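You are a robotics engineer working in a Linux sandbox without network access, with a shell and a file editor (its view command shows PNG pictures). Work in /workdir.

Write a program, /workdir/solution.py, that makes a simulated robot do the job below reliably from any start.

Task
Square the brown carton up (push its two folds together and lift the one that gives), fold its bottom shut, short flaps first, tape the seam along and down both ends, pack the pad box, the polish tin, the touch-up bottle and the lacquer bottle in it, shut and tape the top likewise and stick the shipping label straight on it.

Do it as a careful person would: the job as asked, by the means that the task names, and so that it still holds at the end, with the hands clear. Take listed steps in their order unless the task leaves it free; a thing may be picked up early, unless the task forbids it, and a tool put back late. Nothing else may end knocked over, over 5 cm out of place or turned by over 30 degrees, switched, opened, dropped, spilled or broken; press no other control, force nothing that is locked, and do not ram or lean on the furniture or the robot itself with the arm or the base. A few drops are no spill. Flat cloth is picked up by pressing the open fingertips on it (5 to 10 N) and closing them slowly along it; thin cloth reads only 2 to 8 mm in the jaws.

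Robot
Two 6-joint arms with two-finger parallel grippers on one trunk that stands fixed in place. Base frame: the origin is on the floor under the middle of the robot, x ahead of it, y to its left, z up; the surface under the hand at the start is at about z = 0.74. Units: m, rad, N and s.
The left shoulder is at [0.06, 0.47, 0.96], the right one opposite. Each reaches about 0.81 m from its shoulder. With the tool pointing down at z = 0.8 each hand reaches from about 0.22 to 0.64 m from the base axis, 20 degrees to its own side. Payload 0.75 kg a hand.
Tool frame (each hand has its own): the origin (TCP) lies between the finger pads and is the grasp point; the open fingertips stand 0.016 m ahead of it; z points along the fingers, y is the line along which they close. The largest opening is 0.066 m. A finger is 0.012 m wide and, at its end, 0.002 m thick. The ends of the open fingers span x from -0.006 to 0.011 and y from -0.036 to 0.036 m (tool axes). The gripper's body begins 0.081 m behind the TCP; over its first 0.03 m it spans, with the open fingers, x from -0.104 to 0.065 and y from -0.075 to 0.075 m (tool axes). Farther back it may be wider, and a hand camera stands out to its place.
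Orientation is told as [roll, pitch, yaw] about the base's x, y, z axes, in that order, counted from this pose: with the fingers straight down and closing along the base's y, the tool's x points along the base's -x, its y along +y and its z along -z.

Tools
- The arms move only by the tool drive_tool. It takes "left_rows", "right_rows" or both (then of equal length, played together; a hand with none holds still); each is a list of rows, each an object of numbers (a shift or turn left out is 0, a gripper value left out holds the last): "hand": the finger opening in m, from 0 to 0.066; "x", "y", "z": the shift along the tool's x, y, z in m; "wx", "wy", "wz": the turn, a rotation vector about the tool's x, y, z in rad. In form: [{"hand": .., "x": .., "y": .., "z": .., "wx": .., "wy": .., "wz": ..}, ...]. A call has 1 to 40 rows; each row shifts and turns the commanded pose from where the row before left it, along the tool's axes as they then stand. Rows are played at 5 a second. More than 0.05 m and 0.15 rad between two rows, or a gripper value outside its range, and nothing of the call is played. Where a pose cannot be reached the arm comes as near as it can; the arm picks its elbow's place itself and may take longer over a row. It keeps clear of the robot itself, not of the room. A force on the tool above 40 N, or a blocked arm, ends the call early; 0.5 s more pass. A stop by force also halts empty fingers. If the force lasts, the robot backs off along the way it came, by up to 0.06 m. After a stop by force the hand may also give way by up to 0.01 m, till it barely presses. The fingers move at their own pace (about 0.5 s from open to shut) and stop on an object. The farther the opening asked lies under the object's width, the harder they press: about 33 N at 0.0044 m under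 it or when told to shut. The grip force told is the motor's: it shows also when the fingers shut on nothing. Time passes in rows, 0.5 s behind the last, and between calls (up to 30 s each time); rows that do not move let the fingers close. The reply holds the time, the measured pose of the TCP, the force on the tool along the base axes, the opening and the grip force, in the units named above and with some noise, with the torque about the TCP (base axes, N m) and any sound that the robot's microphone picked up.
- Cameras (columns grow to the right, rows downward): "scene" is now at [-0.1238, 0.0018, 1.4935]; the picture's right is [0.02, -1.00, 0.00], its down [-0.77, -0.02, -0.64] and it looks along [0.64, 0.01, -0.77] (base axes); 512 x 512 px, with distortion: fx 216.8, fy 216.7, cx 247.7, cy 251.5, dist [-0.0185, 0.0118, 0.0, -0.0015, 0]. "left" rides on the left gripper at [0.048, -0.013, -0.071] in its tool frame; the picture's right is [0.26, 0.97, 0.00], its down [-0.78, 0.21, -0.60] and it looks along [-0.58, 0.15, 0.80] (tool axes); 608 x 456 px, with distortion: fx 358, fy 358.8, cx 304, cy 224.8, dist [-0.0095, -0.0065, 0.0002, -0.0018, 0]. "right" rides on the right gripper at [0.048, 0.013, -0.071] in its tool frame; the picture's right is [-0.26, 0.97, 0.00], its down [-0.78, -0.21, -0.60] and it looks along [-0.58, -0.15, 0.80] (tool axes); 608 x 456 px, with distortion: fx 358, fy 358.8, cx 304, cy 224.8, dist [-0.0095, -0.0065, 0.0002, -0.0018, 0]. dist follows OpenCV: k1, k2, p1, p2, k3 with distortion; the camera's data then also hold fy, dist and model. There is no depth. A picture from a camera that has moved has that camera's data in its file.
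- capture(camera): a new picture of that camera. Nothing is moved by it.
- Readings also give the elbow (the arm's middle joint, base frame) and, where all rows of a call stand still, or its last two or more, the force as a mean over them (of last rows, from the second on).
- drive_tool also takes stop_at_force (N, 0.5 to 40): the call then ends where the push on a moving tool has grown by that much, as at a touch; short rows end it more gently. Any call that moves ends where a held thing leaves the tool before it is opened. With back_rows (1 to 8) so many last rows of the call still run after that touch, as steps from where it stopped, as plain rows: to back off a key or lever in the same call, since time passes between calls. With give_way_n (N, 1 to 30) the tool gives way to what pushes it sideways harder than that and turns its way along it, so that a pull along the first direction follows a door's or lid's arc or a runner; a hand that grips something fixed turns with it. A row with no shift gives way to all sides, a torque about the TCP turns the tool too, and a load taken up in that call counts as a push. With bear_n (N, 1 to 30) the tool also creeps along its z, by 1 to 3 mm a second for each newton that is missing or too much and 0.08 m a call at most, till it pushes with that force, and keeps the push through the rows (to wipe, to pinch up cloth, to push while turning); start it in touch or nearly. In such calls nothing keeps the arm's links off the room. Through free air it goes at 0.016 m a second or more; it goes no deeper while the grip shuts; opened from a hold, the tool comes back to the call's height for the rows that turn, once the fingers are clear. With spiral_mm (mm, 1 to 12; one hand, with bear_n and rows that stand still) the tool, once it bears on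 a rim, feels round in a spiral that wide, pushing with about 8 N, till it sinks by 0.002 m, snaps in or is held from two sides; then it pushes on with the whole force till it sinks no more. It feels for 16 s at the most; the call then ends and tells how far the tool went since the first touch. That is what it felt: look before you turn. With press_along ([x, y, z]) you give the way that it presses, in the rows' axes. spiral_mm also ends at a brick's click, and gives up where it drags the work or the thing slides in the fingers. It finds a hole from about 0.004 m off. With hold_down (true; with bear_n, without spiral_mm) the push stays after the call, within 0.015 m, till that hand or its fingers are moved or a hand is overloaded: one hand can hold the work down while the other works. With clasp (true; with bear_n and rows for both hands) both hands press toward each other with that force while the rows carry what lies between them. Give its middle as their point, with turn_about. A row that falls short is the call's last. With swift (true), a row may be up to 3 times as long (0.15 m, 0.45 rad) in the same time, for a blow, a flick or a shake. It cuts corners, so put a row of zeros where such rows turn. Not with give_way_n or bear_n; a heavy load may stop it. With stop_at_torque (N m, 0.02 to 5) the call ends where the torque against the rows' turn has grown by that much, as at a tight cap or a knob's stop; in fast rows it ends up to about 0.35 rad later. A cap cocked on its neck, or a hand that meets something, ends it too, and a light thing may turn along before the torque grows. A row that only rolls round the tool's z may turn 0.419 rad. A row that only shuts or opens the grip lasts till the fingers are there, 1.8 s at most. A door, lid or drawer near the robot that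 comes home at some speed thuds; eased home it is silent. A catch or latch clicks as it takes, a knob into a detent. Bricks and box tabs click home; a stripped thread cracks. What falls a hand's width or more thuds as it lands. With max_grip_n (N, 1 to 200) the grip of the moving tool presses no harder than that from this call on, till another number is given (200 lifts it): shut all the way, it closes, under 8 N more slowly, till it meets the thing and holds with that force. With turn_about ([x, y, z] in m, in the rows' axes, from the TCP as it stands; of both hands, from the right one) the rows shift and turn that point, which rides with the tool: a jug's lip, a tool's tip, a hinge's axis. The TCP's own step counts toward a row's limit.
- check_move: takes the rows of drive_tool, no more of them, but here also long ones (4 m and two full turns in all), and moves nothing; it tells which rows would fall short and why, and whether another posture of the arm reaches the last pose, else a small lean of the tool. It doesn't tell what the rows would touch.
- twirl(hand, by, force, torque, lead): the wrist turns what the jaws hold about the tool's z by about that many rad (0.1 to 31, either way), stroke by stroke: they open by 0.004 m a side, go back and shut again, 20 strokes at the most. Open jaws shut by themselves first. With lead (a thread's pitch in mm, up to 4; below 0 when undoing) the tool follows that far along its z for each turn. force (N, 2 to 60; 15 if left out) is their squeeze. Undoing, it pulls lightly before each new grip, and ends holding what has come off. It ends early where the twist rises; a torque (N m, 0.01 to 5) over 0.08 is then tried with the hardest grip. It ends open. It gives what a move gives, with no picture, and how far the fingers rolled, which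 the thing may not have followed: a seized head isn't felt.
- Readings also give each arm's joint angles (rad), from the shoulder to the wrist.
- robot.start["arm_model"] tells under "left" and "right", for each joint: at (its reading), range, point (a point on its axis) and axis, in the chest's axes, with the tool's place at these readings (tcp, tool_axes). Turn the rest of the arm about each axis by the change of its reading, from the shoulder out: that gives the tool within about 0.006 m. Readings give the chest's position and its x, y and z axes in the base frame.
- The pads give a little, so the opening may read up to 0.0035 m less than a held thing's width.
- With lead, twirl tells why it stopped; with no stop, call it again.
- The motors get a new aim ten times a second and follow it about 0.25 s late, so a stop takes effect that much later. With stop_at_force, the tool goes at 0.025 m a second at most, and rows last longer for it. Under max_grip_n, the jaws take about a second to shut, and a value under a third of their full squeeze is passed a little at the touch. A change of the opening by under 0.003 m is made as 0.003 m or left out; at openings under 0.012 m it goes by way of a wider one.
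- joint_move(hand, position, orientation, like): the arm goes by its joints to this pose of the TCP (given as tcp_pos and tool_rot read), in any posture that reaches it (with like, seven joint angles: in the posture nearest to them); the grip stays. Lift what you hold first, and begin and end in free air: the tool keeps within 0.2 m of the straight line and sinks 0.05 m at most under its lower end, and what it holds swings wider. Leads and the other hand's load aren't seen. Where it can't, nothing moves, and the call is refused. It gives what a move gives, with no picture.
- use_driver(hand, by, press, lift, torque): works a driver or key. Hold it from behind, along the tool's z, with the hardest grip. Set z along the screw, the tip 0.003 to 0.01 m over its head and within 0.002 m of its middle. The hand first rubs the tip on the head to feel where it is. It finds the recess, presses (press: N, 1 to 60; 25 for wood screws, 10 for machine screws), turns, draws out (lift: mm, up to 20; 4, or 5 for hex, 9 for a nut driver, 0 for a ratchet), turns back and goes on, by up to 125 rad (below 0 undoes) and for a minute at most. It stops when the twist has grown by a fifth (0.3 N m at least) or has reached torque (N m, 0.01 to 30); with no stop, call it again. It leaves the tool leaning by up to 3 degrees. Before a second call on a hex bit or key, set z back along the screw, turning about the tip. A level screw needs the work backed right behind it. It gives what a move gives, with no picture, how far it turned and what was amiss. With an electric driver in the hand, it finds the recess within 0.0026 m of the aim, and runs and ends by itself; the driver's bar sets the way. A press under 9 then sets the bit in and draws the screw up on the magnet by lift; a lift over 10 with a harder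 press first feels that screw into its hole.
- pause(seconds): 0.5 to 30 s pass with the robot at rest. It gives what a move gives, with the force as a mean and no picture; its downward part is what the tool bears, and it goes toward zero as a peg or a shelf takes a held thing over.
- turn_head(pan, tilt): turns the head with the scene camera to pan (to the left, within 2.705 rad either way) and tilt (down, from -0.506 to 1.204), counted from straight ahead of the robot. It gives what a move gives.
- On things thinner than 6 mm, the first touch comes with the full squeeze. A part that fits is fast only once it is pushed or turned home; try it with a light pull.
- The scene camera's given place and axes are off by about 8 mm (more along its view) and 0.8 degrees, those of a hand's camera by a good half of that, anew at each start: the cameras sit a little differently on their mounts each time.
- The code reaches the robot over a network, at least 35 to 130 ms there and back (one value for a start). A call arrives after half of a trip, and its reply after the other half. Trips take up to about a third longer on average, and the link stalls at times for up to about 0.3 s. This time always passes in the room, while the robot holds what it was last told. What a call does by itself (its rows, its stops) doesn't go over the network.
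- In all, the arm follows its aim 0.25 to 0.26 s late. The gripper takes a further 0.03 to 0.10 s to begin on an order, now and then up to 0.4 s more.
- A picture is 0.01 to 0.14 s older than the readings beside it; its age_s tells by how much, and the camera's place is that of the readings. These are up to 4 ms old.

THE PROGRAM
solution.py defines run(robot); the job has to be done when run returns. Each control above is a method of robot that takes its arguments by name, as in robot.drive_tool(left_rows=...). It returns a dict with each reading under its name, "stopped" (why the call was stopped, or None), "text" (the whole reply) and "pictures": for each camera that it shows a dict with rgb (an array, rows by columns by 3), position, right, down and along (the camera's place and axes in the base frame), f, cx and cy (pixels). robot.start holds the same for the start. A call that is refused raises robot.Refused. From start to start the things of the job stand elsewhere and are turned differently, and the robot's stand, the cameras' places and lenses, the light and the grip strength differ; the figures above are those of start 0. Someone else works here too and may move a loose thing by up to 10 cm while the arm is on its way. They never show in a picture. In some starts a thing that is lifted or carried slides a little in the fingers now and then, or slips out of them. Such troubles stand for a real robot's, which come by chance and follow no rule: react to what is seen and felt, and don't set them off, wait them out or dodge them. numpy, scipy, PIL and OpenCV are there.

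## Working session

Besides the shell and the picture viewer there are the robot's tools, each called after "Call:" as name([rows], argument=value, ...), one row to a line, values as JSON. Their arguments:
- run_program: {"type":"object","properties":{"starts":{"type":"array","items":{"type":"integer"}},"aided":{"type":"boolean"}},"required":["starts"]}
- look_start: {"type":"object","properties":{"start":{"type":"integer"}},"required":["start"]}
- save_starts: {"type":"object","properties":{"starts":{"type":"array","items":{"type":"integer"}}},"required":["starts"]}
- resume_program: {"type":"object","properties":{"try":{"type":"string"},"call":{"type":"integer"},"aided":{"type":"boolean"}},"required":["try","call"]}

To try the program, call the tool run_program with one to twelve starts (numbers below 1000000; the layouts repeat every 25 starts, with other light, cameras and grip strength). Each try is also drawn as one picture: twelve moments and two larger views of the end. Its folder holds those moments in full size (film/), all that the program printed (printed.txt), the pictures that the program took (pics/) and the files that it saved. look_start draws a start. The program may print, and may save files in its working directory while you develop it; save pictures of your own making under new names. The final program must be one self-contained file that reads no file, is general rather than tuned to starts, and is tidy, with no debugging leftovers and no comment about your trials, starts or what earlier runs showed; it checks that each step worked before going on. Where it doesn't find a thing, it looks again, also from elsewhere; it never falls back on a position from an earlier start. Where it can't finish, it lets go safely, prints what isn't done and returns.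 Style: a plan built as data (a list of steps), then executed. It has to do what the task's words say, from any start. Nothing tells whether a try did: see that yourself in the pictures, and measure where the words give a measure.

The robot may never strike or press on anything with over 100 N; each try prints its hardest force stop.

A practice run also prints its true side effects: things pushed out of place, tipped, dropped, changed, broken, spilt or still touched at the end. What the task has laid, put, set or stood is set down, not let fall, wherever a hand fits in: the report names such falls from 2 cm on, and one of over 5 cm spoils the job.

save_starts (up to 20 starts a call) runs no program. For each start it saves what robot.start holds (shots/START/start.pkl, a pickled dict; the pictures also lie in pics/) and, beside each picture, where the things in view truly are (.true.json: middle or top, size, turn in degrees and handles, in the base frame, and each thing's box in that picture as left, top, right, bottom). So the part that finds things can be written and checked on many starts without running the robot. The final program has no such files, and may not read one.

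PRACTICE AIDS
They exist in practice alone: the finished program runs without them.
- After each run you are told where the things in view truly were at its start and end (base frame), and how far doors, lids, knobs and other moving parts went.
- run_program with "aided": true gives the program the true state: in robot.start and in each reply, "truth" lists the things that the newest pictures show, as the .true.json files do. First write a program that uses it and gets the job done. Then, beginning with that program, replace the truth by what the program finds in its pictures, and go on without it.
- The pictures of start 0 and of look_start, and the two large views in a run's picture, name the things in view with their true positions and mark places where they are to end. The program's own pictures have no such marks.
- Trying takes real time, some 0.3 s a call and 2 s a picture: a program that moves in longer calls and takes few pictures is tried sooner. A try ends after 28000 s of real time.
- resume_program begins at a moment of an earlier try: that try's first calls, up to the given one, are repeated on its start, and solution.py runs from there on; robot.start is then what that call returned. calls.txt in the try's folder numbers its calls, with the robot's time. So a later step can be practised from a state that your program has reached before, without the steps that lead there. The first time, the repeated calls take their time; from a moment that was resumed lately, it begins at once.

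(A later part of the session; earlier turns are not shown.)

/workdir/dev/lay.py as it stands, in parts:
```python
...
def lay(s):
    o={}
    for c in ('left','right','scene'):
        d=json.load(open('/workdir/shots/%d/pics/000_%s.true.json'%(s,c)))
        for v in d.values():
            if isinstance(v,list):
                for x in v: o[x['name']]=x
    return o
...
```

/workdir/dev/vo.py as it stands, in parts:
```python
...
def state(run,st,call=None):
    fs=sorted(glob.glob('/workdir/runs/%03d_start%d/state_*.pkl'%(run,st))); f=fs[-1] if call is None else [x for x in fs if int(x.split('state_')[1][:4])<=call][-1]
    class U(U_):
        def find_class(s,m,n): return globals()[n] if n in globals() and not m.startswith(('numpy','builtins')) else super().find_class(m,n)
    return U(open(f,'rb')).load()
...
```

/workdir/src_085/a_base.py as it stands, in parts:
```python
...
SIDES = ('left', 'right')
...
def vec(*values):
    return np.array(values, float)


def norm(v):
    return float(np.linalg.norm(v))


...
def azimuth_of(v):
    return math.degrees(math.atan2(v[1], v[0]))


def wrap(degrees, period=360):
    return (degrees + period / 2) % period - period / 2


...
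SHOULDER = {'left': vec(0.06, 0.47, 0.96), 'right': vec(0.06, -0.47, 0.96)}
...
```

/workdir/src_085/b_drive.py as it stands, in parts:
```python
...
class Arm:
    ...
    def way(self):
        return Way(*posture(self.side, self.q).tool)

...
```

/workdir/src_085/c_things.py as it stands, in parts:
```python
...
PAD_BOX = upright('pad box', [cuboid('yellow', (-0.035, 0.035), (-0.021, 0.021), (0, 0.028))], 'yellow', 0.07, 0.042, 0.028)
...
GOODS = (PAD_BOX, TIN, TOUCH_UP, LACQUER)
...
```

```bash
cd /workdir && cat dev/sum.sh dev/hook.py dev/exp.py dev/sim.py; sed -n 1,60p dev/vo.py
```

```text
#!/bin/sh
# failures and moves of a run, by start
for d in /workdir/runs/$1_start*; do echo "== ${d##*/}: $(tail -1 $d/printed.txt | cut -c1-150) $(grep '^##' $d/log.txt | tail -1)"; awk '/^##/{s=$0} /FAIL|MOVED/{if(s){print s;s=""}; print}' $d/log.txt | cut -c1-${2:-200}; done
# ======== dev only
import pickle, glob, time, traceback, sys, io
np.set_printoptions(suppress=True, linewidth=200, precision=3)
LOGF = [None]; JOB = [None]; LASTFIT = [None]; WATCH = []
def log(*a):
    if LOGF[0] is None: LOGF[0] = open('log.txt', 'w')
    print(*a, file=LOGF[0], flush=True)
def short(n): return n.replace('brown carton', 'c').replace(' ', '_')
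def caller(k=2, n=2):
    f, o = sys._getframe(k), []
    while f and len(o) < n:
        if f.f_code.co_name not in ('g', 'call', 'play', 'follow', 'order', 'snap', '<listcomp>', '<genexpr>'): o.append(f.f_code.co_name)
        f = f.f_back
    return '<'.join(o)
class Proxy:
    def __init__(s, robot, n=0):
        s._r = robot; s.start = robot.start; s.Refused = robot.Refused; s.n = n; s.T = {}; s.ncap = 0; s.last = robot.start; s.seen = {}; s.note(robot.start, '')
    def note(s, r, name):
        if not r.get('truth'): return
        s.T = {short(x['name']): x for x in r['truth']}
        for k, x in s.T.items():
            if 'centre' in x and 'yaw' in x:
                o = s.seen.get(k); held = JOB[0] and any(short(t.name) in k for t, _ in JOB[0].held.values())
                if o and not held and not o[2] and (norm(vec(*o[0]['centre']) - x['centre']) > .004 or abs(o[0].get('tilt', 0) - x.get('tilt', 0)) > 8) and (k != 'c' or 'sweep' not in caller(3, 1)):
                    log('   MOVED #%d-%d' % (o[1], s.n), k, o[0]['centre'], o[0]['yaw'], '->', x['centre'], x['yaw'], 'tilt', x.get('tilt'), caller(3, 3))
                s.seen[k] = x, s.n, held
    def __getattr__(s, name):
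        if name.startswith('_'): raise AttributeError(name)
        f = getattr(s._r, name)
        def call(**k):
            r = f(**k); s.n += 1; s.note(r, name)
            if name == 'capture':
                c = k['camera']; pickle.dump(dict(cam=c, tag=caller(2, 2), n=s.n, pic=r['pictures'][c], rep={a: v for a, v in s.last.items() if a not in ('pictures', 'text', 'truth')}, truth=r.get('truth')), open('cap%03d.pkl' % s.ncap, 'wb')); s.ncap += 1
            else:
                s.last = r
                for l in r['text'].split('\n'):
                    if l and not l.startswith(('left_', 'right_', 'time:', 'chest ', 'head pan', 'left joints allow', 'right joints allow', 'stops so far', 'truth')): log('   > #%d' % s.n, l[:200], '|', caller(2, 2))
            return r
        return call
def mm(v): return '(%s)' % ' '.join('%d' % round(x * 1000) for x in v)
def carton_truth():
    t = JOB[0].body.robot.T; o = sorted('%s=%d' % (''.join(w[0] for w in n.replace('back', 'k').split('_')[1:3]), x['now']) for n, x in t.items() if 'now' in x and (abs(x['now']) > 1.5 or 'wall' in n) and 'back_wall' not in n and 'right_wall' not in n)
    if 'c_left_wall' in t and 'c_right_wall' in t and t['c_left_wall']['now'] > 45: o.append('mid' + mm((vec(*t['c_left_wall']['centre']) + t['c_right_wall']['centre']) / 2))
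    if 'c' in t: o.append('c%s y%d t%d' % (mm(t['c']['centre']), t['c']['yaw'], t['c']['tilt']))
    return ' '.join(o)
def thing_truth(name):
    x = next((x for k, x in JOB[0].body.robot.T.items() if k.endswith(short(name))), None)
    if not x: return None
    if 'gun' in name: return level(*x['centre'], x['yaw']) * level(.1415, -.0505, 0, 0), x['tilt']
    return level(*x['centre'][:2], x['foot_top_z'][0], x['yaw'] + 90 * ('label' in name)), x['tilt']
def stamp(): r = JOB[0].body.robot; return '#%d c%d' % (r.n, r.ncap)
def _wrap(name):
    f = getattr(Body, name)
    def g(self, *a, **k):
        try: return f(self, *a, **k)
        finally:
            if JOB[0] is not None and not (name == 'wait' and (a or [k.get('seconds')])[0] < 1):
                for c in WATCH: self.robot.capture(camera=c)
                log('  ', stamp(), caller(2, 1), ','.join('%.3g' % v for v in a[2][-1]) if name == 'sweep' else 'wait', carton_truth(), '| miss', *[mm(self.miss(s)) for s in SIDES], 'op', mm([self.opening(s) for s in SIDES]), roller_truth())
    setattr(Body, name, g)
_wrap('sweep'); _wrap('wait')
_fit = fit
def fit(views, model, guess, *a, **k):
    r = _fit(views, model, guess, *a, **k); who = caller(2, 1)
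    if who == 'fitted' and (LASTFIT[0] is None or r.support * (r.seen > 25) >= LASTFIT[0].support): LASTFIT[0] = r
    if who != 'fitted' and JOB[0]: log('   fit', stamp(), who, 'sup %.2f seen %d' % (r.support, r.seen), r.values[:9])
    return r
_measure = measure
def measure(thing, views, guess, *a, **k):
    LASTFIT[0] = None; r = _measure(thing, views, guess, *a, **k); t = thing_truth(thing.name); f = LASTFIT[0]
    log('   meas', stamp(), caller(2, 2), thing.name, 'sup %.2f seen %d' % (f.support, f.seen), r and '%s y%d' % (mm(r.p), r.yaw), t and ('err %s y%.1f' % (mm(r.p - t[0].p), 0 if is_round(thing) else wrap(r.yaw - t[0].yaw, 180)) if r else 'guess off %s' % mm(guess.p - t[0].p)), t and 'tilt %d' % t[1])
    return r
_hunt = hunt
def hunt(job, thing, views, **k):
    r = _hunt(job, thing, views, **k); t = thing_truth(thing.name)
    log('   hunt', stamp(), thing.name, *['%s y%d' % (mm(f.p[:2]), f.yaw) for f in r[:3]], '| true', t and '%s y%d' % (mm(t[0].p), t[0].yaw)); return r
_look = look_at_carton
def look_at_carton(job, *a):
    r = None
    try: r = _look(job, *a); return r
    finally: log('   LOOK', stamp(), mm(job.carton.p), 'y%.1f' % job.carton.yaw, None if r is None else np.round(r).astype(int), '| true', carton_truth())
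_carry = carry
def carry(job, good, side, hold, goal):
    log('   carry', good.name, side, 'lean %d' % np.degrees(np.arccos(-hold.R[2, 2])), mm(job.places[good.name].p), '->', mm(goal.p)); _carry(job, good, side, hold, goal)
_let_go = let_go
def let_go(job):
    log('   LET GO', stamp(), 't=%d' % job.body.reply['time']); _let_go(job)
_print = print
class P_(pickle.Pickler):
    def persistent_id(s, o):
        if isinstance(o, Thing): return next(k for k, v in globals().items() if v is o)
        if (isinstance(o, type) or callable(o)) and getattr(o, '__name__', None) in globals() and globals()[o.__name__] is o: return o.__name__
class U_(pickle.Unpickler):
    def persistent_load(s, n): return globals()[n]
def save(job, text):
    r = job.body.robot; job.body.robot = None; rep = job.body.reply; job.body.reply = {k: v for k, v in rep.items() if k != 'pictures'}
    with open('state_%04d_%d.pkl' % (r.n, round(rep['left_tcp_pos'][0] * 1e4) * 100000 + round(abs(rep['right_tcp_pos'][1]) * 1e4)), 'wb') as f: P_(f).dump((job, text))
    job.body.robot = r; job.body.reply = rep
def load(robot, path):
    job, text = U_(open(path, 'rb')).load(); job.body.robot = Proxy(robot, int(path.split('state_')[1][:4])); return job, text
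def logged(f, kind):
    def action(job):
        try: r = f(job)
        except Failure as x:
            log('   FAIL', stamp(), str(x)[:110], '@', '>'.join(x.name for x in traceback.extract_tb(sys.exc_info()[2])[1:] if x.name not in ('g', 'require', 'call', 'order', 'play', 'follow'))); raise
        if kind and not r: log('   FAIL check', stamp())
        return r
    return action
def carry_on(job, steps):
    for step in steps:
        save(job, step.text); log('##', step.text, stamp(), 't=%d' % job.body.reply['time'])
        if not carry_out(job, step._replace(action=logged(step.action, 0), check=logged(step.check, 1), tries=min(step.tries, TRIES))):
            print('Not done:', step.text); return False
        if step.text == UNTIL: break
    save(job, 'end'); log('## end', stamp(), 't=%d' % job.body.reply['time']); return True
def start_number():
    import os, re
    m = re.search(r'start(\d+)', os.getcwd()); return m and int(m.group(1))
def begin(robot):
    if RESUME is None: job, text = Job(Proxy(robot)), PLAN[0].text
    else:
        r = RESUME
        if isinstance(r, dict):
            st = start_number()
            if st is None:
                pic = next(iter(robot.start['pictures'].values()))
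                def same(st):
                    run, call = r[st]; L = open('/workdir/runs/%03d_start%d/log.txt' % (run, st)).read(); c = int(L.split('#%d c' % call)[-1].split()[0])
                    d = pickle.load(open('/workdir/runs/%03d_start%d/cap%03d.pkl' % (run, st, c - 1), 'rb')); return norm(vec(*d['pic']['position']) - pic['position']) + abs(d['pic']['f'] - pic['f'])
                st = min(r, key=same)
            r = r[st][0], st, r[st][1]
        job, text = load(robot, glob.glob('/workdir/runs/%03d_start%d/state_%04d_*.pkl' % r)[0]); log('resumed', r)
        for k, v in dict(attempt=0, sure=set(job.places), gun_home=None, pinch=None, stands=job.carton is not None and job.carton.p[2] > .8).items():
            if not hasattr(job, k): setattr(job, k, v)
        for a in job.body.arms.values():
            if not hasattr(a, 'rows'): a.rows = 999
    JOB[0] = job; return job, text
def run(robot):
    job, text = begin(robot); texts = [s.text for s in PLAN]
    if carry_on(job, PLAN[texts.index(FROM or text):]): print('done')
RESUME = None; FROM = None; UNTIL = None; TRIES = 9
def stepwise(n_rows, cams=()):
    """split sweeps of the named callers into short pieces, with logs"""
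    play = Body.play
    def g(self, tracks, **k):
        L = max(map(len, tracks.values()))
        if not any(w in caller(2, 3) for w in SPLIT): return play(self, tracks, **k)
        for i in range(0, L, n_rows):
            play(self, {s: t[i:i + n_rows] for s, t in tracks.items()}, **k)
            for c in cams: self.robot.capture(camera=c)
            log('     .', stamp(), i, EXTRA[0]())
    Body.play = g
SPLIT = []; EXTRA = [lambda: carton_truth() + ' | ' + ' '.join(mm(JOB[0].body.miss(s)) for s in SIDES)]
def true_box():
    t = JOB[0].body.robot.seen; T = JOB[0].body.robot.T; job = JOB[0]
    if job.carton and 'c_left_wall' in T and 'c_right_wall' in T:
        a, b = vec(*T['c_left_wall']['centre']), vec(*T['c_right_wall']['centre']); yaw = job.carton.yaw + wrap(azimuth_of(a - b) - job.carton.yaw, 180)
        job.true_box = level(*((a + b) / 2)[:2], job.carton.p[2], yaw)
    return getattr(job, 'true_box', None)
def roller_truth():
    job = JOB[0]; t = job.body.robot.T.get('red_tape_gun'); box = true_box()
    if not t or not box or 'left' not in job.held or job.held['left'][0] is not GUN or 'handles' not in t: return ''
    mine = job.body.tool('left') * job.held['left'][1].inverse
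    def res(v):
        g = nudged(mine, v); return np.r_[(g.at(-.1415, .0505, 0) - t['centre']) / .0005, (g.at(-.2345, .0335, 0) - t['handles'][0]) / .0005, (np.degrees(np.arccos(g.R[2, 2])) - t['tilt']) / .5, v[:3] / .05]
    g = nudged(mine, least_squares(res, np.zeros(6)).x); L = box.inverse * g
    return 'ROLLER %s pitch %d roll %d yaw %d | mine %s' % (mm(L.p - UP * CARD), np.degrees(np.arctan2(-L.R[2, 0], -L.R[0, 0])), np.degrees(np.arcsin(L.R[2, 2])), np.degrees(np.arcsin(L.R[0, 2])), mm(job.carton.local(mine.p) - UP * CARD))
LAGS = []
_order = Body.order
def order(self, *a, **k):
    _order(self, *a, **k); reply = self.reply
    for s, a in self.arms.items():
        if a.rows < math.inf:
            aim = joints_near(s, a.aim, a.as_read(a.q))
            if aim is not None: LAGS.append(dict(n=self.robot.n, side=s, who=caller(2, 2), aim=aim, read=a.read_joints(reply), q=a.as_read(a.q), slack=a.slack.copy(), trim=a.trim.copy(), force=a.force, mass=a.load.mass, w=weight_torques(posture(s, a.q))))
Body.order = order
_save = save
def save(job, text): _save(job, text); pickle.dump(LAGS, open('lags.pkl', 'wb'))
TRIES = 5
# offline logic test: fake kinematic robot, vision replaced by the truth; reports failures and least gaps per step
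import glob,sys,pickle,time,traceback
for f in sorted(glob.glob('/workdir/src/*.py')): exec(compile(open(f).read(),f,'exec'))
exec(open('/workdir/dev/lay.py').read().split("if __name__")[0])
s_=open('/workdir/dev/off.py').read(); exec(s_[s_.index('class Fake'):])
np.set_printoptions(suppress=True,linewidth=200,precision=3)
LEAF=pickle.load(open('/workdir/dev/leaf.pkl','rb'))
def simulate(n):
    o=lay(n); F=Fake(startof(n)); job=Job(F); b=job.body; out=[]
    T={g.name:level(*o[g.name]['centre'][:2],TABLE,o[g.name]['yaw']) for g in GOODS}
    x=o.get('red tape gun',dict(centre=[.474,.363,.769],yaw=9)); T[GUN.name]=level(*x['centre'],x['yaw'])*level(.1415,-.0505,0,0)
    x=o['shipping label']; T['label']=level(*x['centre'],x['yaw']+90)
    yaw=o['brown carton inside']['yaw']+90; p=vec(*o['brown carton back wall']['centre'])+heading(yaw+90)*.14; T['carton']=level(p[0],p[1],TABLE,yaw)
    G=globals(); G.update(ORIG)
    class V: frame=None
    Eyes.snap=lambda s,c:V(); Eyes.calibrate=lambda s,v,sh,f:(f,.9)
    G['hunt']=lambda job,th,v,**k:[T[th.name]]; G['shows_tape']=lambda *a:True
    G['measure']=lambda th,v,g,*a:T[th.name] if norm(T[th.name].p-g.p)<.03 else g
    def lac(job,shape_for,gs,sp): watch(job,job.carton.place(corners_of(shape_for(*gs[0])).mean(0))); return vec(*gs[0])
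    G['look_at_carton']=lac
    G['fit']=lambda v,m,g,*a:Fit(vec(*g),.9,100,0)
    def sg(job,side,frame,h,**k): T[job.held[side][0].name]=frame; ORIG['set_good'](job,side,frame,h,**k); F.held[side]=0
    G['set_good']=sg
    def pg(job,good,side,hold): F.held[side]=good.spans[0][1][1]*2; ORIG['pick_good'](job,good,side,hold)
    G['pick_good']=pg
    def ca(job,good,side,hold,goal): info.append('%s:%s%d'%(good.name[:3],side[0],np.degrees(np.arccos(-hold.R[2,2])))); ORIG['carry'](job,good,side,hold,goal)
    G['carry']=ca
    def tg(job): F.held['left']=.02; ORIG['take_gun'](job); F.held['left']=0
    G['take_gun']=tg
    def pp(job,l): r=ORIG['plan_pinch'](job,l); info.append('pinch%d/%d'%r); return r
    G['plan_pinch']=pp
    class S(list):
        def __contains__(s,x): return True
    b.sounds=S(); worst={}; info=[]
    leaf=block(level(*LEAF[n][0],LEAF[n][1])*Frame(ZERO,turn_about((0,1,0),27)),(0,.01),(-.21,.21),(0,.297)) if n not in (5,6,13) else block(Frame(vec(.7,0,.74),turn_about((0,1,0),27)),(0,.01),(-.3,.3),(0,.297))
    play=Body.play
    def spy(tracks,**k):
        L=max(map(len,tracks.values())); fn=sys._getframe(2).f_code.co_name
        for i in range(0,L,2):
            balls={s:b.arms[s].balls(*((tracks[s][min(i,len(tracks[s])-1)][:2]) if s in tracks else ())) for s in SIDES}
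            names=['deck','foot','foot','post','leaf']+[k for k,bs in b.things.items() if k not in('carton','backdrop','unknown') for _ in bs]; blocks=FIXTURES[1:]+[leaf]+[x for k,bs in b.things.items() if k not in('carton','backdrop','unknown') for x in bs]
            for s in tracks:
                for nm,g in list(zip(names,gaps_to_blocks(balls[s],blocks)))+[('arm',gap_between(*balls.values()))]:
                    if nm=='foot' or (nm=='label' and b.arms[s].load.balls.size==4) or (nm in (x.name for x in GOODS) and fn in('pick_good','set_good','carry')) or (nm==GUN.name and fn in('take_gun','put_gun_back','glide')) or (nm=='label' and fn=='peel_label'): continue
                    key=(cur[0],s[0],nm[:6])
                    if VERB and g<LIM: print(key,fn,i,L,round(g*1e3),posture(s,tracks[s][min(i,len(tracks[s])-1)][0]).tool.p)
                    if g<worst.get(key,LIM): worst[key]=g
        play(b,tracks,**k)
    b.play=spy; cur=['']; t0=time.time()
    for i,st in enumerate(PLAN):
        cur[0]='%d%s'%(i,getattr(st.action,'func',st.action).__name__[:10])
        try: st.action(job); require(st.check(job),'check')
        except Failure as f:
            out.append('FAIL %s: %s @%s'%(cur[0],f,'>'.join('%s:%d'%(x.name,x.lineno) for x in traceback.extract_tb(sys.exc_info()[2])[1:-1]))); break
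    return '%2d t=%d cpu=%d %s %s | %s'%(n,F.t,time.time()-t0,' '.join(info),' '.join(out),' '.join('%s/%s/%s=%d'%(*k,v*1e3) for k,v in worst.items()))
_req=require
def require(c,t): _req(c or 'roller' in t,t)
LIM=.004; import os; VERB=os.environ.get('VERB')
ORIG={k:globals()[k] for k in('set_good','pick_good','carry','take_gun','plan_pinch')}
if __name__=='__main__':
    from multiprocessing import Pool
    with Pool(2,maxtasksperchild=1) as p:
        for r in p.imap(simulate,[int(a) for a in sys.argv[1:]] or range(25)): print(r,flush=True)
# offline vision harness: exec after src
import glob,pickle,sys,time,os
for f in sorted(glob.glob('/workdir/src/*.py')): exec(compile(open(f).read(),f,'exec'))
np.set_printoptions(suppress=True,linewidth=200,precision=4)
def caps(run,st='*'): return [pickle.load(open(f,'rb')) for f in sorted(glob.glob(glob.glob('/workdir/runs/%03d_start%s'%(run,st))[0]+'/cap*.pkl'))]
def startof(n): return pickle.load(open('/workdir/shots/%d/start.pkl'%n,'rb'))
class R_: pass
def eyes_for(n):
    r=R_(); r.start=startof(n); return Eyes(Body(r))
def view(e,d):
    e.body.reply=d['rep']; v=View(e,d['cam'],d['pic']); v.rgb=d['pic']['rgb']; v.truth={x['name'].replace('brown carton','c').replace(' ','_'):x for x in d.get('truth') or []}; v.tag=d.get('tag'); return v
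def shot(n):
    e=eyes_for(n); s=e.body.reply; import json
    t=json.load(open(glob.glob('/workdir/shots/%d/pics/*scene.true.json'%n)[0]))
    return e,view(e,dict(rep=s,cam='scene',pic=s['pictures']['scene'],truth=t if isinstance(t,list) else t['things']))
def zoom(v,p,r=60,size=300,draw=None,img=None):
    u=v.project(np.array([p],float))[0]; k=size/(2*r); M=np.array([[k,0,size/2-k*u[0]],[0,k,size/2-k*u[1]]])
    im=cv2.warpAffine(np.ascontiguousarray(v.rgb[:,:,::-1]) if img is None else img,M,(size,size),flags=cv2.INTER_CUBIC)
    if im.ndim==2: im=cv2.cvtColor((im*255).clip(0,255).astype(np.uint8),cv2.COLOR_GRAY2BGR)
    for pts,col in draw or []:
        for q in pts: cv2.circle(im,tuple(int(x) for x in np.round((M@np.r_[q,1])*8)),8,col,-1,cv2.LINE_AA,3)
    return im
def sheet(ims,cols):
    ims=list(ims)
    while len(ims)%cols: ims.append(ims[0]*0)
    cv2.imwrite('/tmp/m.png',np.vstack([np.hstack(ims[i:i+cols]) for i in range(0,len(ims),cols)]))
def true_flat(vs):
    t={}
    for v in vs: t.update(v.truth)
    a,c=(vec(*t[k]['centre']) for k in ('c_back_bottom_flap','c_back_top_flap')); yaw=azimuth_of(c-a)
    y2=t['c_inside']['yaw']+90; yaw=y2+np.clip(wrap(yaw-y2),-.5,.5)
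    ps=[vec(*t[k]['centre'])+heading(yaw+90)*d for k,d in (('c_back_wall',.1399),('c_left_wall',-.030),('c',0),('c_back_top_flap',.1399),('c_back_bottom_flap',.1399)) if k in t]
    p=np.mean(ps,0); return level(p[0],p[1],TABLE,yaw)
def outl(v,shape,r=2):
    o=Outline(v,shape,v.frame,4); c=corners_of(shape); u=v.project(o.points(c)); vis=np.isfinite(v.sample(o.colours,u[:,None])[:,0]); o.match(v,u,r); m=v.project(o.points(c)); return [(u[vis],(0,0,255)),(m-o.normals*o.errors(v,c,v.frame)[:,None],(0,255,0))]
def whole(v,draw,sc=.5):
    im=np.ascontiguousarray(v.rgb[:,:,::-1]).copy(); im[v.hidden]=im[v.hidden]//2+np.array([60,0,0],np.uint8)
    for pts,col in draw:
        for q in pts: cv2.circle(im,tuple(int(x) for x in np.round(q*8)),12,col,-1,cv2.LINE_AA,3)
    if v.camera=='scene': im=cv2.resize(im[130:358,96:400],(608,456))
    return cv2.resize(im,None,fx=sc,fy=sc,interpolation=cv2.INTER_AREA)
def rectify(v,frame,xs,ys,res,grid=.01):
    X,Y=np.meshgrid(np.arange(*xs,res),np.arange(ys[1],ys[0],-res)); u=v.project(frame.place(np.stack([X,Y,0*X],-1))).astype(np.float32)
    im=cv2.remap(np.ascontiguousarray(v.rgb[:,:,::-1]),u,None,cv2.INTER_CUBIC)
    for x in np.arange(math.ceil(xs[0]/grid),xs[1]/grid):
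        for y in np.arange(math.ceil(ys[0]/grid),ys[1]/grid): cv2.circle(im,(round((x*grid-xs[0])/res),round((ys[1]-y*grid)/res)),1,(255,0,0) if x==0 or y==0 else (0,200,255),-1)
    return im
def calibrated(run,st):
    e=eyes_for(st); C=caps(run,st); vs=[view(e,d) for d in C]; cal=[v for v in vs if v.tag in('cal','first','second')]; f,r=e.calibrate(cal,FLAT.shape,true_flat(cal))
    for v in vs: v.align(e.errors)
    return e,vs
def true_frame(t,name):
    x=t[name.replace(' ','_')]
    if 'gun' in name: return level(*x['centre'],x['yaw'])*level(.1415,-.0505,0,0)
    if 'label' in name: return level(*x['centre'],x['yaw']+90)
    return level(*x['centre'][:2],TABLE,x['yaw'])
class U_(pickle.Unpickler):
    def persistent_load(s, n): return globals()[n]
def state(run,st,call=None):
    fs=sorted(glob.glob('/workdir/runs/%03d_start%d/state_*.pkl'%(run,st))); f=fs[-1] if call is None else [x for x in fs if int(x.split('state_')[1][:4])<=call][-1]
```

```bash
cd /workdir && sh dev/sum.sh 085 170 | awk '/^== /{p=($2 ~ /start(24|5|7|8|1|10):/)} p' | head -120; cat dev/lay.py | head -30
```

```text
== 085_start1: Not done: set the goods aside ## set the goods aside #125 c40 t=212
## set the goods aside #125 c40 t=212
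   FAIL #185 c46 the pad box is out of reach @ set_goods_aside>plan_parking
   FAIL check #187 c46
   FAIL #187 c46 the pad box is out of reach @ set_goods_aside>plan_parking
   FAIL check #189 c46
   FAIL #189 c46 the pad box is out of reach @ set_goods_aside>plan_parking
   FAIL check #191 c46
   FAIL #191 c46 the pad box is out of reach @ set_goods_aside>plan_parking
   FAIL check #193 c46
   FAIL #193 c46 the pad box is out of reach @ set_goods_aside>plan_parking
   FAIL check #195 c46
== 085_start10: Not done: set the goods aside ## set the goods aside #127 c40 t=214
## set the goods aside #127 c40 t=214
   FAIL #153 c43 stopped in row 8 (right hand): the held thing left the tool; the commanded pose is now the measured one @ set_goods_aside>carry>carry>pick_good
   FAIL check #157 c43
   FAIL #234 c55 the touch-up bottle is out of reach @ set_goods_aside>plan_parking
   FAIL check #236 c55
   FAIL #236 c55 the touch-up bottle is out of reach @ set_goods_aside>plan_parking
   FAIL check #238 c55
   FAIL #238 c55 the touch-up bottle is out of reach @ set_goods_aside>plan_parking
   FAIL check #240 c55
   FAIL #240 c55 the touch-up bottle is out of reach @ set_goods_aside>plan_parking
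   FAIL check #242 c55
== 085_start24: done ## end #893 c236 t=1746
## square the carton up #225 c50 t=379
   MOVED #90-235 c [0.305, 0.029, 0.742] -84.0 -> [0.36, -0.046, 0.742] -90.0 tilt 0 watch<look_at_carton<look_at_carton
## fold the top's long flaps #714 c192 t=1389
   MOVED #722-723 pad_box [0.371, 0.021, 0.761] 42.0 -> [0.382, 0.007, 0.761] 43.0 tilt 0 sweep<bend_flaps<fold_long_flaps
   MOVED #722-723 polish_tin [0.323, -0.021, 0.76] 35.0 -> [0.335, -0.035, 0.76] 36.0 tilt 8 sweep<bend_flaps<fold_long_flaps
   MOVED #722-723 touch-up_bottle [0.317, 0.025, 0.781] 168.0 -> [0.328, 0.01, 0.781] 169.0 tilt 0 sweep<bend_flaps<fold_long_flaps
   MOVED #722-723 lacquer_bottle [0.372, -0.036, 0.781] 26.0 -> [0.384, -0.05, 0.781] 27.0 tilt 0 sweep<bend_flaps<fold_long_flaps
## tape the top #731 c198 t=1425
   MOVED #736-737 lacquer_bottle [0.384, -0.05, 0.781] 27.0 -> [0.376, -0.042, 0.781] 23.0 tilt 0 sweep<slide_box<tape_seam
   MOVED #735-742 touch-up_bottle [0.328, 0.01, 0.781] 169.0 -> [0.324, 0.022, 0.781] 165.0 tilt 0 watch<look_at_carton<look_at_carton
## stick the label on #829 c219 t=1619
   MOVED #856-857 shipping_label [0.536, 0.22, 0.815] -92.0 -> [0.538, 0.219, 0.821] -92.0 tilt 0 grip<peel_label<stick_label
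== 085_start5: done ## end #877 c231 t=1698
## square the carton up #227 c50 t=398
   MOVED #104-238 c [0.362, 0.088, 0.742] -111.0 -> [0.363, -0.029, 0.742] -95.0 tilt 0 watch<look_at_carton<look_at_carton
## fold the top's long flaps #710 c190 t=1370
   MOVED #719-720 pad_box [0.375, 0.033, 0.761] 43.0 -> [0.383, 0.023, 0.761] 44.0 tilt 0 sweep<bend_flaps<fold_long_flaps
   MOVED #719-720 polish_tin [0.322, -0.018, 0.76] -159.0 -> [0.33, -0.028, 0.76] -158.0 tilt 0 sweep<bend_flaps<fold_long_flaps
   MOVED #719-720 touch-up_bottle [0.315, 0.03, 0.781] 120.0 -> [0.324, 0.019, 0.781] 120.0 tilt 0 sweep<bend_flaps<fold_long_flaps
   MOVED #719-720 lacquer_bottle [0.373, -0.028, 0.781] -167.0 -> [0.382, -0.038, 0.781] -166.0 tilt 0 sweep<bend_flaps<fold_long_flaps
## tape the top #729 c196 t=1408
   MOVED #734-735 lacquer_bottle [0.382, -0.038, 0.781] -166.0 -> [0.374, -0.031, 0.781] -170.0 tilt 0 sweep<slide_box<tape_seam
   MOVED #733-740 touch-up_bottle [0.324, 0.019, 0.781] 120.0 -> [0.32, 0.03, 0.781] 116.0 tilt 0 watch<look_at_carton<look_at_carton
## stick the label on #812 c214 t=1575
   MOVED #840-841 shipping_label [0.544, 0.239, 0.815] -92.0 -> [0.546, 0.238, 0.821] -92.0 tilt 0 grip<peel_label<stick_label
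== 085_start7: Not done: pack the pad box ## pack the pad box #577 c161 t=1104
## square the carton up #227 c50 t=406
   MOVED #87-240 c [0.269, 0.142, 0.742] -59.0 -> [0.371, -0.046, 0.742] -91.0 tilt 0 watch<look_at_carton<look_at_carton
   FAIL #280 c65 stopped in row 4 (left hand): the force on the tool passed its limit at 40 N (the readings are from after the  @ square_carton>open_carton>sweep
   MOVED #285-286 c [0.369, -0.032, 0.742] -90.0 -> [0.369, 0.01, 0.742] -91.0 tilt 0 glide<let_go<let_go
   FAIL check #296 c71
   MOVED #299-307 c [0.369, 0.01, 0.742] -91.0 -> [0.37, -0.031, 0.742] -93.0 tilt 0 watch<look_at_carton<look_at_carton
## pack the pad box #577 c161 t=1104
   FAIL #602 c165 the pad box is out of reach @ pack
   FAIL check #610 c167
   FAIL #635 c171 the pad box is out of reach @ pack
   FAIL check #643 c173
   FAIL #672 c177 the pad box is out of reach @ pack
   FAIL check #680 c179
   FAIL #705 c183 the pad box is out of reach @ pack
   FAIL check #713 c185
== 085_start8: done ## end #867 c229 t=1683
## set the goods aside #126 c40 t=205
   MOVED #209-210 pad_box [0.498, -0.5, 0.754] 177.0 -> [0.587, -0.534, 0.754] 177.0 tilt 0 travel<pick_good<carry
## square the carton up #231 c50 t=385
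   MOVED #103-243 c [0.363, 0.145, 0.742] -90.0 -> [0.37, -0.047, 0.742] -92.0 tilt 0 watch<look_at_carton<look_at_carton
## stick the label on #804 c212 t=1561
   MOVED #830-831 shipping_label [0.576, 0.24, 0.815] -90.0 -> [0.578, 0.24, 0.821] -89.0 tilt 0 grip<peel_label<stick_label
import json,glob,numpy as np,cv2
def lay(s):
    o={}
    for c in ('left','right','scene'):
        d=json.load(open('/workdir/shots/%d/pics/000_%s.true.json'%(s,c)))
        for v in d.values():
            if isinstance(v,list):
                for x in v: o[x['name']]=x
    return o
if __name__=='__main__':
    ims=[]
    for s in range(25):
        o=lay(s); im=np.full((210,345,3),255,np.uint8)
        P=lambda x,y:(int((0.65-y)*300),int((0.85-x)*300))
        def box(c,yaw,x0,x1,y0,y1,col):
            a=np.radians(yaw); R=np.array([[np.cos(a),-np.sin(a)],[np.sin(a),np.cos(a)]])
            cv2.fillPoly(im,[np.array([P(*(c[:2]+R@p)) for p in ([x0,y0],[x1,y0],[x1,y1],[x0,y1])])],col)
        for x in np.arange(.2,.81,.1): cv2.line(im,P(x,.65),P(x,-.5),(230,230,230))
        for y in np.arange(-.5,.61,.1): cv2.line(im,P(.15,y),P(.85,y),(230,230,230) if abs(y)>.01 else (150,150,150))
        for n,x in o.items():
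            if 'size' not in x or 'centre' not in x: continue
            c=np.array(x['centre']); a,b=x['size'][0]/2,x['size'][1]/2
            if n=='brown carton': box(c,x['yaw'],-.1,.24,-.121,.121,(120,180,220))
            elif n=='red tape gun': box(c,x['yaw'],-.153,-.02,-.029,-.009,(0,0,255)); box(c,x['yaw'],-.02,.09,-.05,.062,(0,140,255)); box(c,x['yaw'],.09,.153,-.062,-.025,(0,140,255))
            else: box(c,x['yaw'],-a,a,-b,b,{'pad box':(0,220,220),'polish tin':(160,160,0),'touch-up bottle':(0,0,200),'lacquer bottle':(200,0,200),'shipping label':(0,200,0)}.get(n,(60,60,60)))
        cv2.putText(im,str(s),(3,14),0,.5,0); cv2.rectangle(im,(0,0),(344,209),0); ims.append(im)
    cv2.imwrite('/tmp/m.png',np.vstack([np.hstack(ims[i:i+5]) for i in range(0,25,5)]))
```

```bash
cd /workdir && export OMP_NUM_THREADS=1 OPENBLAS_NUM_THREADS=1 && sed -n 60,70p dev/vo.py && cat > /tmp/t1.py <<'EOF'
exec(open('/workdir/dev/vo.py').read())
exec(open('/workdir/dev/lay.py').read().split("if __name__")[0])
for n in range(25):
    o=lay(n); s=''
    for g in GOODS:
        p=vec(*o[g.name]['centre']); s+=' | %s (%.3f %.3f)'%(g.name[:3],*p[:2])
        for side in SIDES:
            d=(p-SHOULDER[side])[:2]; s+=' %s%.2f'%(side[0],norm(d))
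            if g is PAD_BOX: s+='/%3d'%wrap(o[g.name]['yaw']-azimuth_of(d),180)
    print('%2d'%n,s)
EOF
python3 /tmp/t1.py; grep -n "pad box" runs/085_start7/log.txt | tail -12 | cut -c1-200
```

```text
    fs=sorted(glob.glob('/workdir/runs/%03d_start%d/state_*.pkl'%(run,st))); f=fs[-1] if call is None else [x for x in fs if int(x.split('state_')[1][:4])<=call][-1]
    class U(U_):
        def find_class(s,m,n): return globals()[n] if n in globals() and not m.startswith(('numpy','builtins')) else super().find_class(m,n)
    return U(open(f,'rb')).load()
def cap(run,st,i): return pickle.load(open('/workdir/runs/%03d_start%d/cap%03d.pkl'%(run,st,i),'rb'))
 0  | pad (0.515 -0.037) l0.68/-56 r0.63/ 31 | pol (0.538 -0.177) l0.80 r0.56 | tou (0.370 -0.224) l0.76 r0.40 | lac (0.519 0.082) l0.60 r0.72
 1  | pad (0.604 0.056) l0.68/ 83 r0.76/  1 | pol (0.437 -0.235) l0.80 r0.44 | tou (0.598 -0.302) l0.94 r0.56 | lac (0.612 -0.198) l0.87 r0.62
 2  | pad (0.601 -0.129) l0.81/ 57 r0.64/-22 | pol (0.481 -0.236) l0.82 r0.48 | tou (0.594 -0.033) l0.73 r0.69 | lac (0.526 -0.047) l0.70 r0.63
 3  | pad (0.621 0.196) l0.62/ 70 r0.87/ -5 | pol (0.641 -0.115) l0.82 r0.68 | tou (0.629 0.121) l0.67 r0.82 | lac (0.724 0.237) l0.70 r0.97
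 4  | pad (0.663 0.112) l0.70/ 46 r0.84/-27 | pol (0.466 -0.130) l0.72 r0.53 | tou (0.584 -0.066) l0.75 r0.66 | lac (0.611 -0.224) l0.89 r0.60
 5  | pad (0.567 0.010) l0.68/-74 r0.70/ 19 | pol (0.484 -0.112) l0.72 r0.55 | tou (0.558 0.118) l0.61 r0.77 | lac (0.498 -0.198) l0.80 r0.52
 6  | pad (0.577 -0.075) l0.75/-31 r0.65/ 64 | pol (0.518 -0.169) l0.79 r0.55 | tou (0.585 -0.263) l0.90 r0.56 | lac (0.496 -0.049) l0.68 r0.61
 7  | pad (0.614 -0.124) l0.81/ -6 r0.65/-84 | pol (0.425 -0.230) l0.79 r0.44 | tou (0.420 -0.125) l0.70 r0.50 | lac (0.625 0.095) l0.68 r0.80
 8  | pad (0.485 -0.175) l0.77/-51 r0.52/ 37 | pol (0.621 -0.092) l0.79 r0.68 | tou (0.550 -0.187) l0.82 r0.57 | lac (0.660 0.127) l0.69 r0.85
 9  | pad (0.415 -0.254) l0.81/ 74 r0.42/-20 | pol (0.618 -0.268) l0.93 r0.59 | tou (0.598 -0.117) l0.80 r0.64 | lac (0.521 -0.298) l0.90 r0.49
10  | pad (0.396 -0.124) l0.68/ 60 r0.48/-45 | pol (0.572 0.136) l0.61 r0.79 | tou (0.575 -0.301) l0.93 r0.54 | lac (0.537 -0.132) l0.77 r0.58
11  | pad (0.567 -0.039) l0.72/ 31 r0.67/-54 | pol (0.637 -0.178) l0.87 r0.65 | tou (0.448 -0.248) l0.82 r0.45 | lac (0.532 -0.292) l0.90 r0.50
12  | pad (0.559 -0.085) l0.75/-44 r0.63/ 49 | pol (0.440 -0.283) l0.84 r0.42 | tou (0.603 -0.197) l0.86 r0.61 | lac (0.538 -0.289) l0.90 r0.51
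13  | pad (0.365 -0.251) l0.78/-12 r0.38/ 64 | pol (0.429 -0.125) l0.70 r0.51 | tou (0.549 0.132) l0.59 r0.78 | lac (0.581 -0.073) l0.75 r0.66
14  | pad (0.493 -0.342) l0.92/-24 r0.45/ 77 | pol (0.573 -0.108) l0.77 r0.63 | tou (0.609 -0.276) l0.93 r0.58 | lac (0.422 -0.246) l0.80 r0.43
15  | pad (0.618 -0.121) l0.81/ 53 r0.66/-25 | pol (0.655 -0.190) l0.89 r0.66 | tou (0.573 0.024) l0.68 r0.71 | lac (0.484 -0.183) l0.78 r0.51
16  | pad (0.533 -0.127) l0.76/-51 r0.58/ 41 | pol (0.664 0.154) l0.68 r0.87 | tou (0.617 -0.080) l0.78 r0.68 | lac (0.557 0.029) l0.66 r0.70
17  | pad (0.615 0.037) l0.70/-45 r0.75/ 54 | pol (0.463 -0.139) l0.73 r0.52 | tou (0.607 -0.197) l0.86 r0.61 | lac (0.525 0.122) l0.58 r0.75
18  | pad (0.356 -0.309) l0.83/-15 r0.34/ 66 | pol (0.537 -0.149) l0.78 r0.57 | tou (0.459 -0.228) l0.80 r0.47 | lac (0.530 -0.315) l0.91 r0.49
19  | pad (0.531 -0.108) l0.75/-63 r0.59/ 28 | pol (0.602 -0.242) l0.89 r0.59 | tou (0.604 0.163) l0.62 r0.83 | lac (0.601 -0.126) l0.80 r0.64
20  | pad (0.548 -0.104) l0.75/ 57 r0.61/-28 | pol (0.479 -0.303) l0.88 r0.45 | tou (0.511 0.033) l0.63 r0.68 | lac (0.511 -0.182) l0.79 r0.54
21  | pad (0.331 -0.162) l0.69/-25 r0.41/ 39 | pol (0.447 -0.301) l0.86 r0.42 | tou (0.513 -0.299) l0.89 r0.48 | lac (0.594 0.050) l0.68 r0.75
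22  | pad (0.514 -0.321) l0.91/ 51 r0.48/-27 | pol (0.651 -0.152) l0.86 r0.67 | tou (0.423 -0.222) l0.78 r0.44 | lac (0.536 -0.017) l0.68 r0.66
23  | pad (0.547 -0.221) l0.85/ 35 r0.55/-46 | pol (0.553 0.079) l0.63 r0.74 | tou (0.422 -0.200) l0.76 r0.45 | lac (0.517 -0.046) l0.69 r0.62
24  | pad (0.412 -0.272) l0.82/-57 r0.40/ 28 | pol (0.569 0.074) l0.64 r0.74 | tou (0.512 -0.173) l0.79 r0.54 | lac (0.508 -0.076) l0.71 r0.60
237:   meas #650 c175 inspect<locate pad box sup 0.99 seen 135 (501 -610 740) y162 err (0 3 0) y-0.2 tilt 0
238:   carry pad box right lean 0 (501 -610 740) -> (500 -610 740)
239:   meas #653 c176 confirm<pick_good pad box sup 0.93 seen 103 (500 -609 740) y162 err (-1 4 0) y-0.3 tilt 0
240:   meas #672 c177 confirm<carry pad box sup 0.91 seen 103 (497 -609 740) y162 err (-1 3 0) y-0.2 tilt 0
241:   FAIL #672 c177 the pad box is out of reach @ pack
243:   meas #680 c179 inspect<locate pad box sup 0.98 seen 135 (498 -609 740) y-16 err (0 3 0) y0.0 tilt 0
245:   meas #686 c181 inspect<locate pad box sup 0.98 seen 135 (498 -609 740) y-17 err (0 3 0) y-0.2 tilt 0
246:   carry pad box right lean 0 (498 -609 740) -> (500 -610 740)
247:   meas #689 c182 confirm<pick_good pad box sup 0.92 seen 106 (497 -609 740) y-17 err (-1 3 0) y-0.1 tilt 0
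248:   meas #705 c183 confirm<carry pad box sup 0.96 seen 113 (501 -611 740) y-16 err (-1 3 0) y0.1 tilt 0
249:   FAIL #705 c183 the pad box is out of reach @ pack
251:   meas #713 c185 inspect<locate pad box sup 0.99 seen 135 (502 -611 740) y-16 err (0 3 0) y0.2 tilt 0
```

```bash
cd /workdir && export OMP_NUM_THREADS=1 OPENBLAS_NUM_THREADS=1 && grep -h "MOVED" runs/0{78,81,84,85}_start*/log.txt | python3 -c "
import sys,re,numpy as np
for l in sys.stdin:
    m=re.findall(r'\[([^\]]*)\]',l); a,b=[np.array(eval(x)) for x in m[:2]]
    if np.linalg.norm(a-b)>.03 and ' c [' not in l and 'label' not in l and 'travel' in l or 'follow' in l and np.linalg.norm(a-b)>.03: print(l.strip()[:170])
" | head -40
cat > /tmp/t2.py <<'EOF'
exec(open('/workdir/dev/vo.py').read())
job=state(85,1)[0]; b=job.body
print({k:(v.p.round(3),round(v.yaw)) for k,v in job.places.items()}, b.things['backdrop'][0].frame.p, [a.way.p for a in b.arms.values()])
EOF
python3 /tmp/t2.py; sed -n '/## set the goods/,$p' runs/085_start1/log.txt | cut -c1-180 | head -30
```

```text
MOVED #126-127 pad_box [0.533, -0.127, 0.754] -103.0 -> [0.474, -0.139, 0.754] -106.0 tilt 0 travel<pick_good<carry
MOVED #126-127 pad_box [0.331, -0.162, 0.754] 88.0 -> [0.237, -0.136, 0.754] 91.0 tilt 0 travel<pick_good<carry
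MOVED #128-129 polish_tin [0.44, -0.283, 0.753] 48.0 -> [0.506, -0.248, 0.753] 49.0 tilt 0 travel<pick_good<carry
MOVED #130-131 polish_tin [0.479, -0.303, 0.753] 114.0 -> [0.537, -0.248, 0.753] 112.0 tilt 0 travel<pick_good<carry
MOVED #209-210 pad_box [0.498, -0.5, 0.754] 177.0 -> [0.587, -0.534, 0.754] 177.0 tilt 0 travel<pick_good<carry
{'tape gun': (array([0.549, 0.341, 0.769]), 2), 'label': (array([0.577, 0.244, 0.815]), 0), 'pad box': (array([0.607, 0.06 , 0.74 ]), 46), 'polish tin': (array([ 0.441, -0.233,  0.74 ]), 0), 'touch-up bottle': (array([ 0.602, -0.3  ,  0.74 ]), 0), 'lacquer bottle': (array([ 0.615, -0.196,  0.74 ]), 0)} [0.8922 0.     0.8229] [array([0.3 , 0.42, 1.06]), array([ 0.5586, -0.3677,  0.9087])]
## set the goods aside #125 c40 t=212
   carry polish tin right lean 9 (441 -233 740) -> (500 -490 740)
   meas #129 c41 confirm<pick_good polish tin sup 0.97 seen 86 (442 -233 740) y0 err (5 2 0) y0.0 tilt 0
   meas #145 c42 confirm<carry polish tin sup 0.98 seen 88 (497 -489 740) y-32 err (5 2 0) y0.0 tilt 0
   carry touch-up bottle right lean 9 (602 -300 740) -> (410 -550 740)
   meas #148 c43 confirm<pick_good touch-up bottle sup 0.83 seen 126 (602 -300 740) y0 err (4 2 0) y0.0 tilt 0
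   meas #165 c44 confirm<carry touch-up bottle sup 0.75 seen 130 (408 -551 740) y-27 err (5 1 0) y0.0 tilt 0
   carry lacquer bottle right lean 9 (615 -196 740) -> (500 -610 740)
   meas #168 c45 confirm<pick_good lacquer bottle sup 0.76 seen 127 (616 -196 740) y0 err (4 2 0) y0.0 tilt 0
   meas #185 c46 confirm<carry lacquer bottle sup 0.81 seen 127 (496 -608 740) y-47 err (4 1 0) y0.0 tilt 0
   FAIL #185 c46 the pad box is out of reach @ set_goods_aside>plan_parking
   LET GO #185 c46 t=306
   FAIL check #187 c46
   FAIL #187 c46 the pad box is out of reach @ set_goods_aside>plan_parking
   LET GO #187 c46 t=310
   FAIL check #189 c46
   FAIL #189 c46 the pad box is out of reach @ set_goods_aside>plan_parking
   LET GO #189 c46 t=313
   FAIL check #191 c46
   FAIL #191 c46 the pad box is out of reach @ set_goods_aside>plan_parking
   LET GO #191 c46 t=316
   FAIL check #193 c46
   FAIL #193 c46 the pad box is out of reach @ set_goods_aside>plan_parking
   LET GO #193 c46 t=319
   FAIL check #195 c46
```

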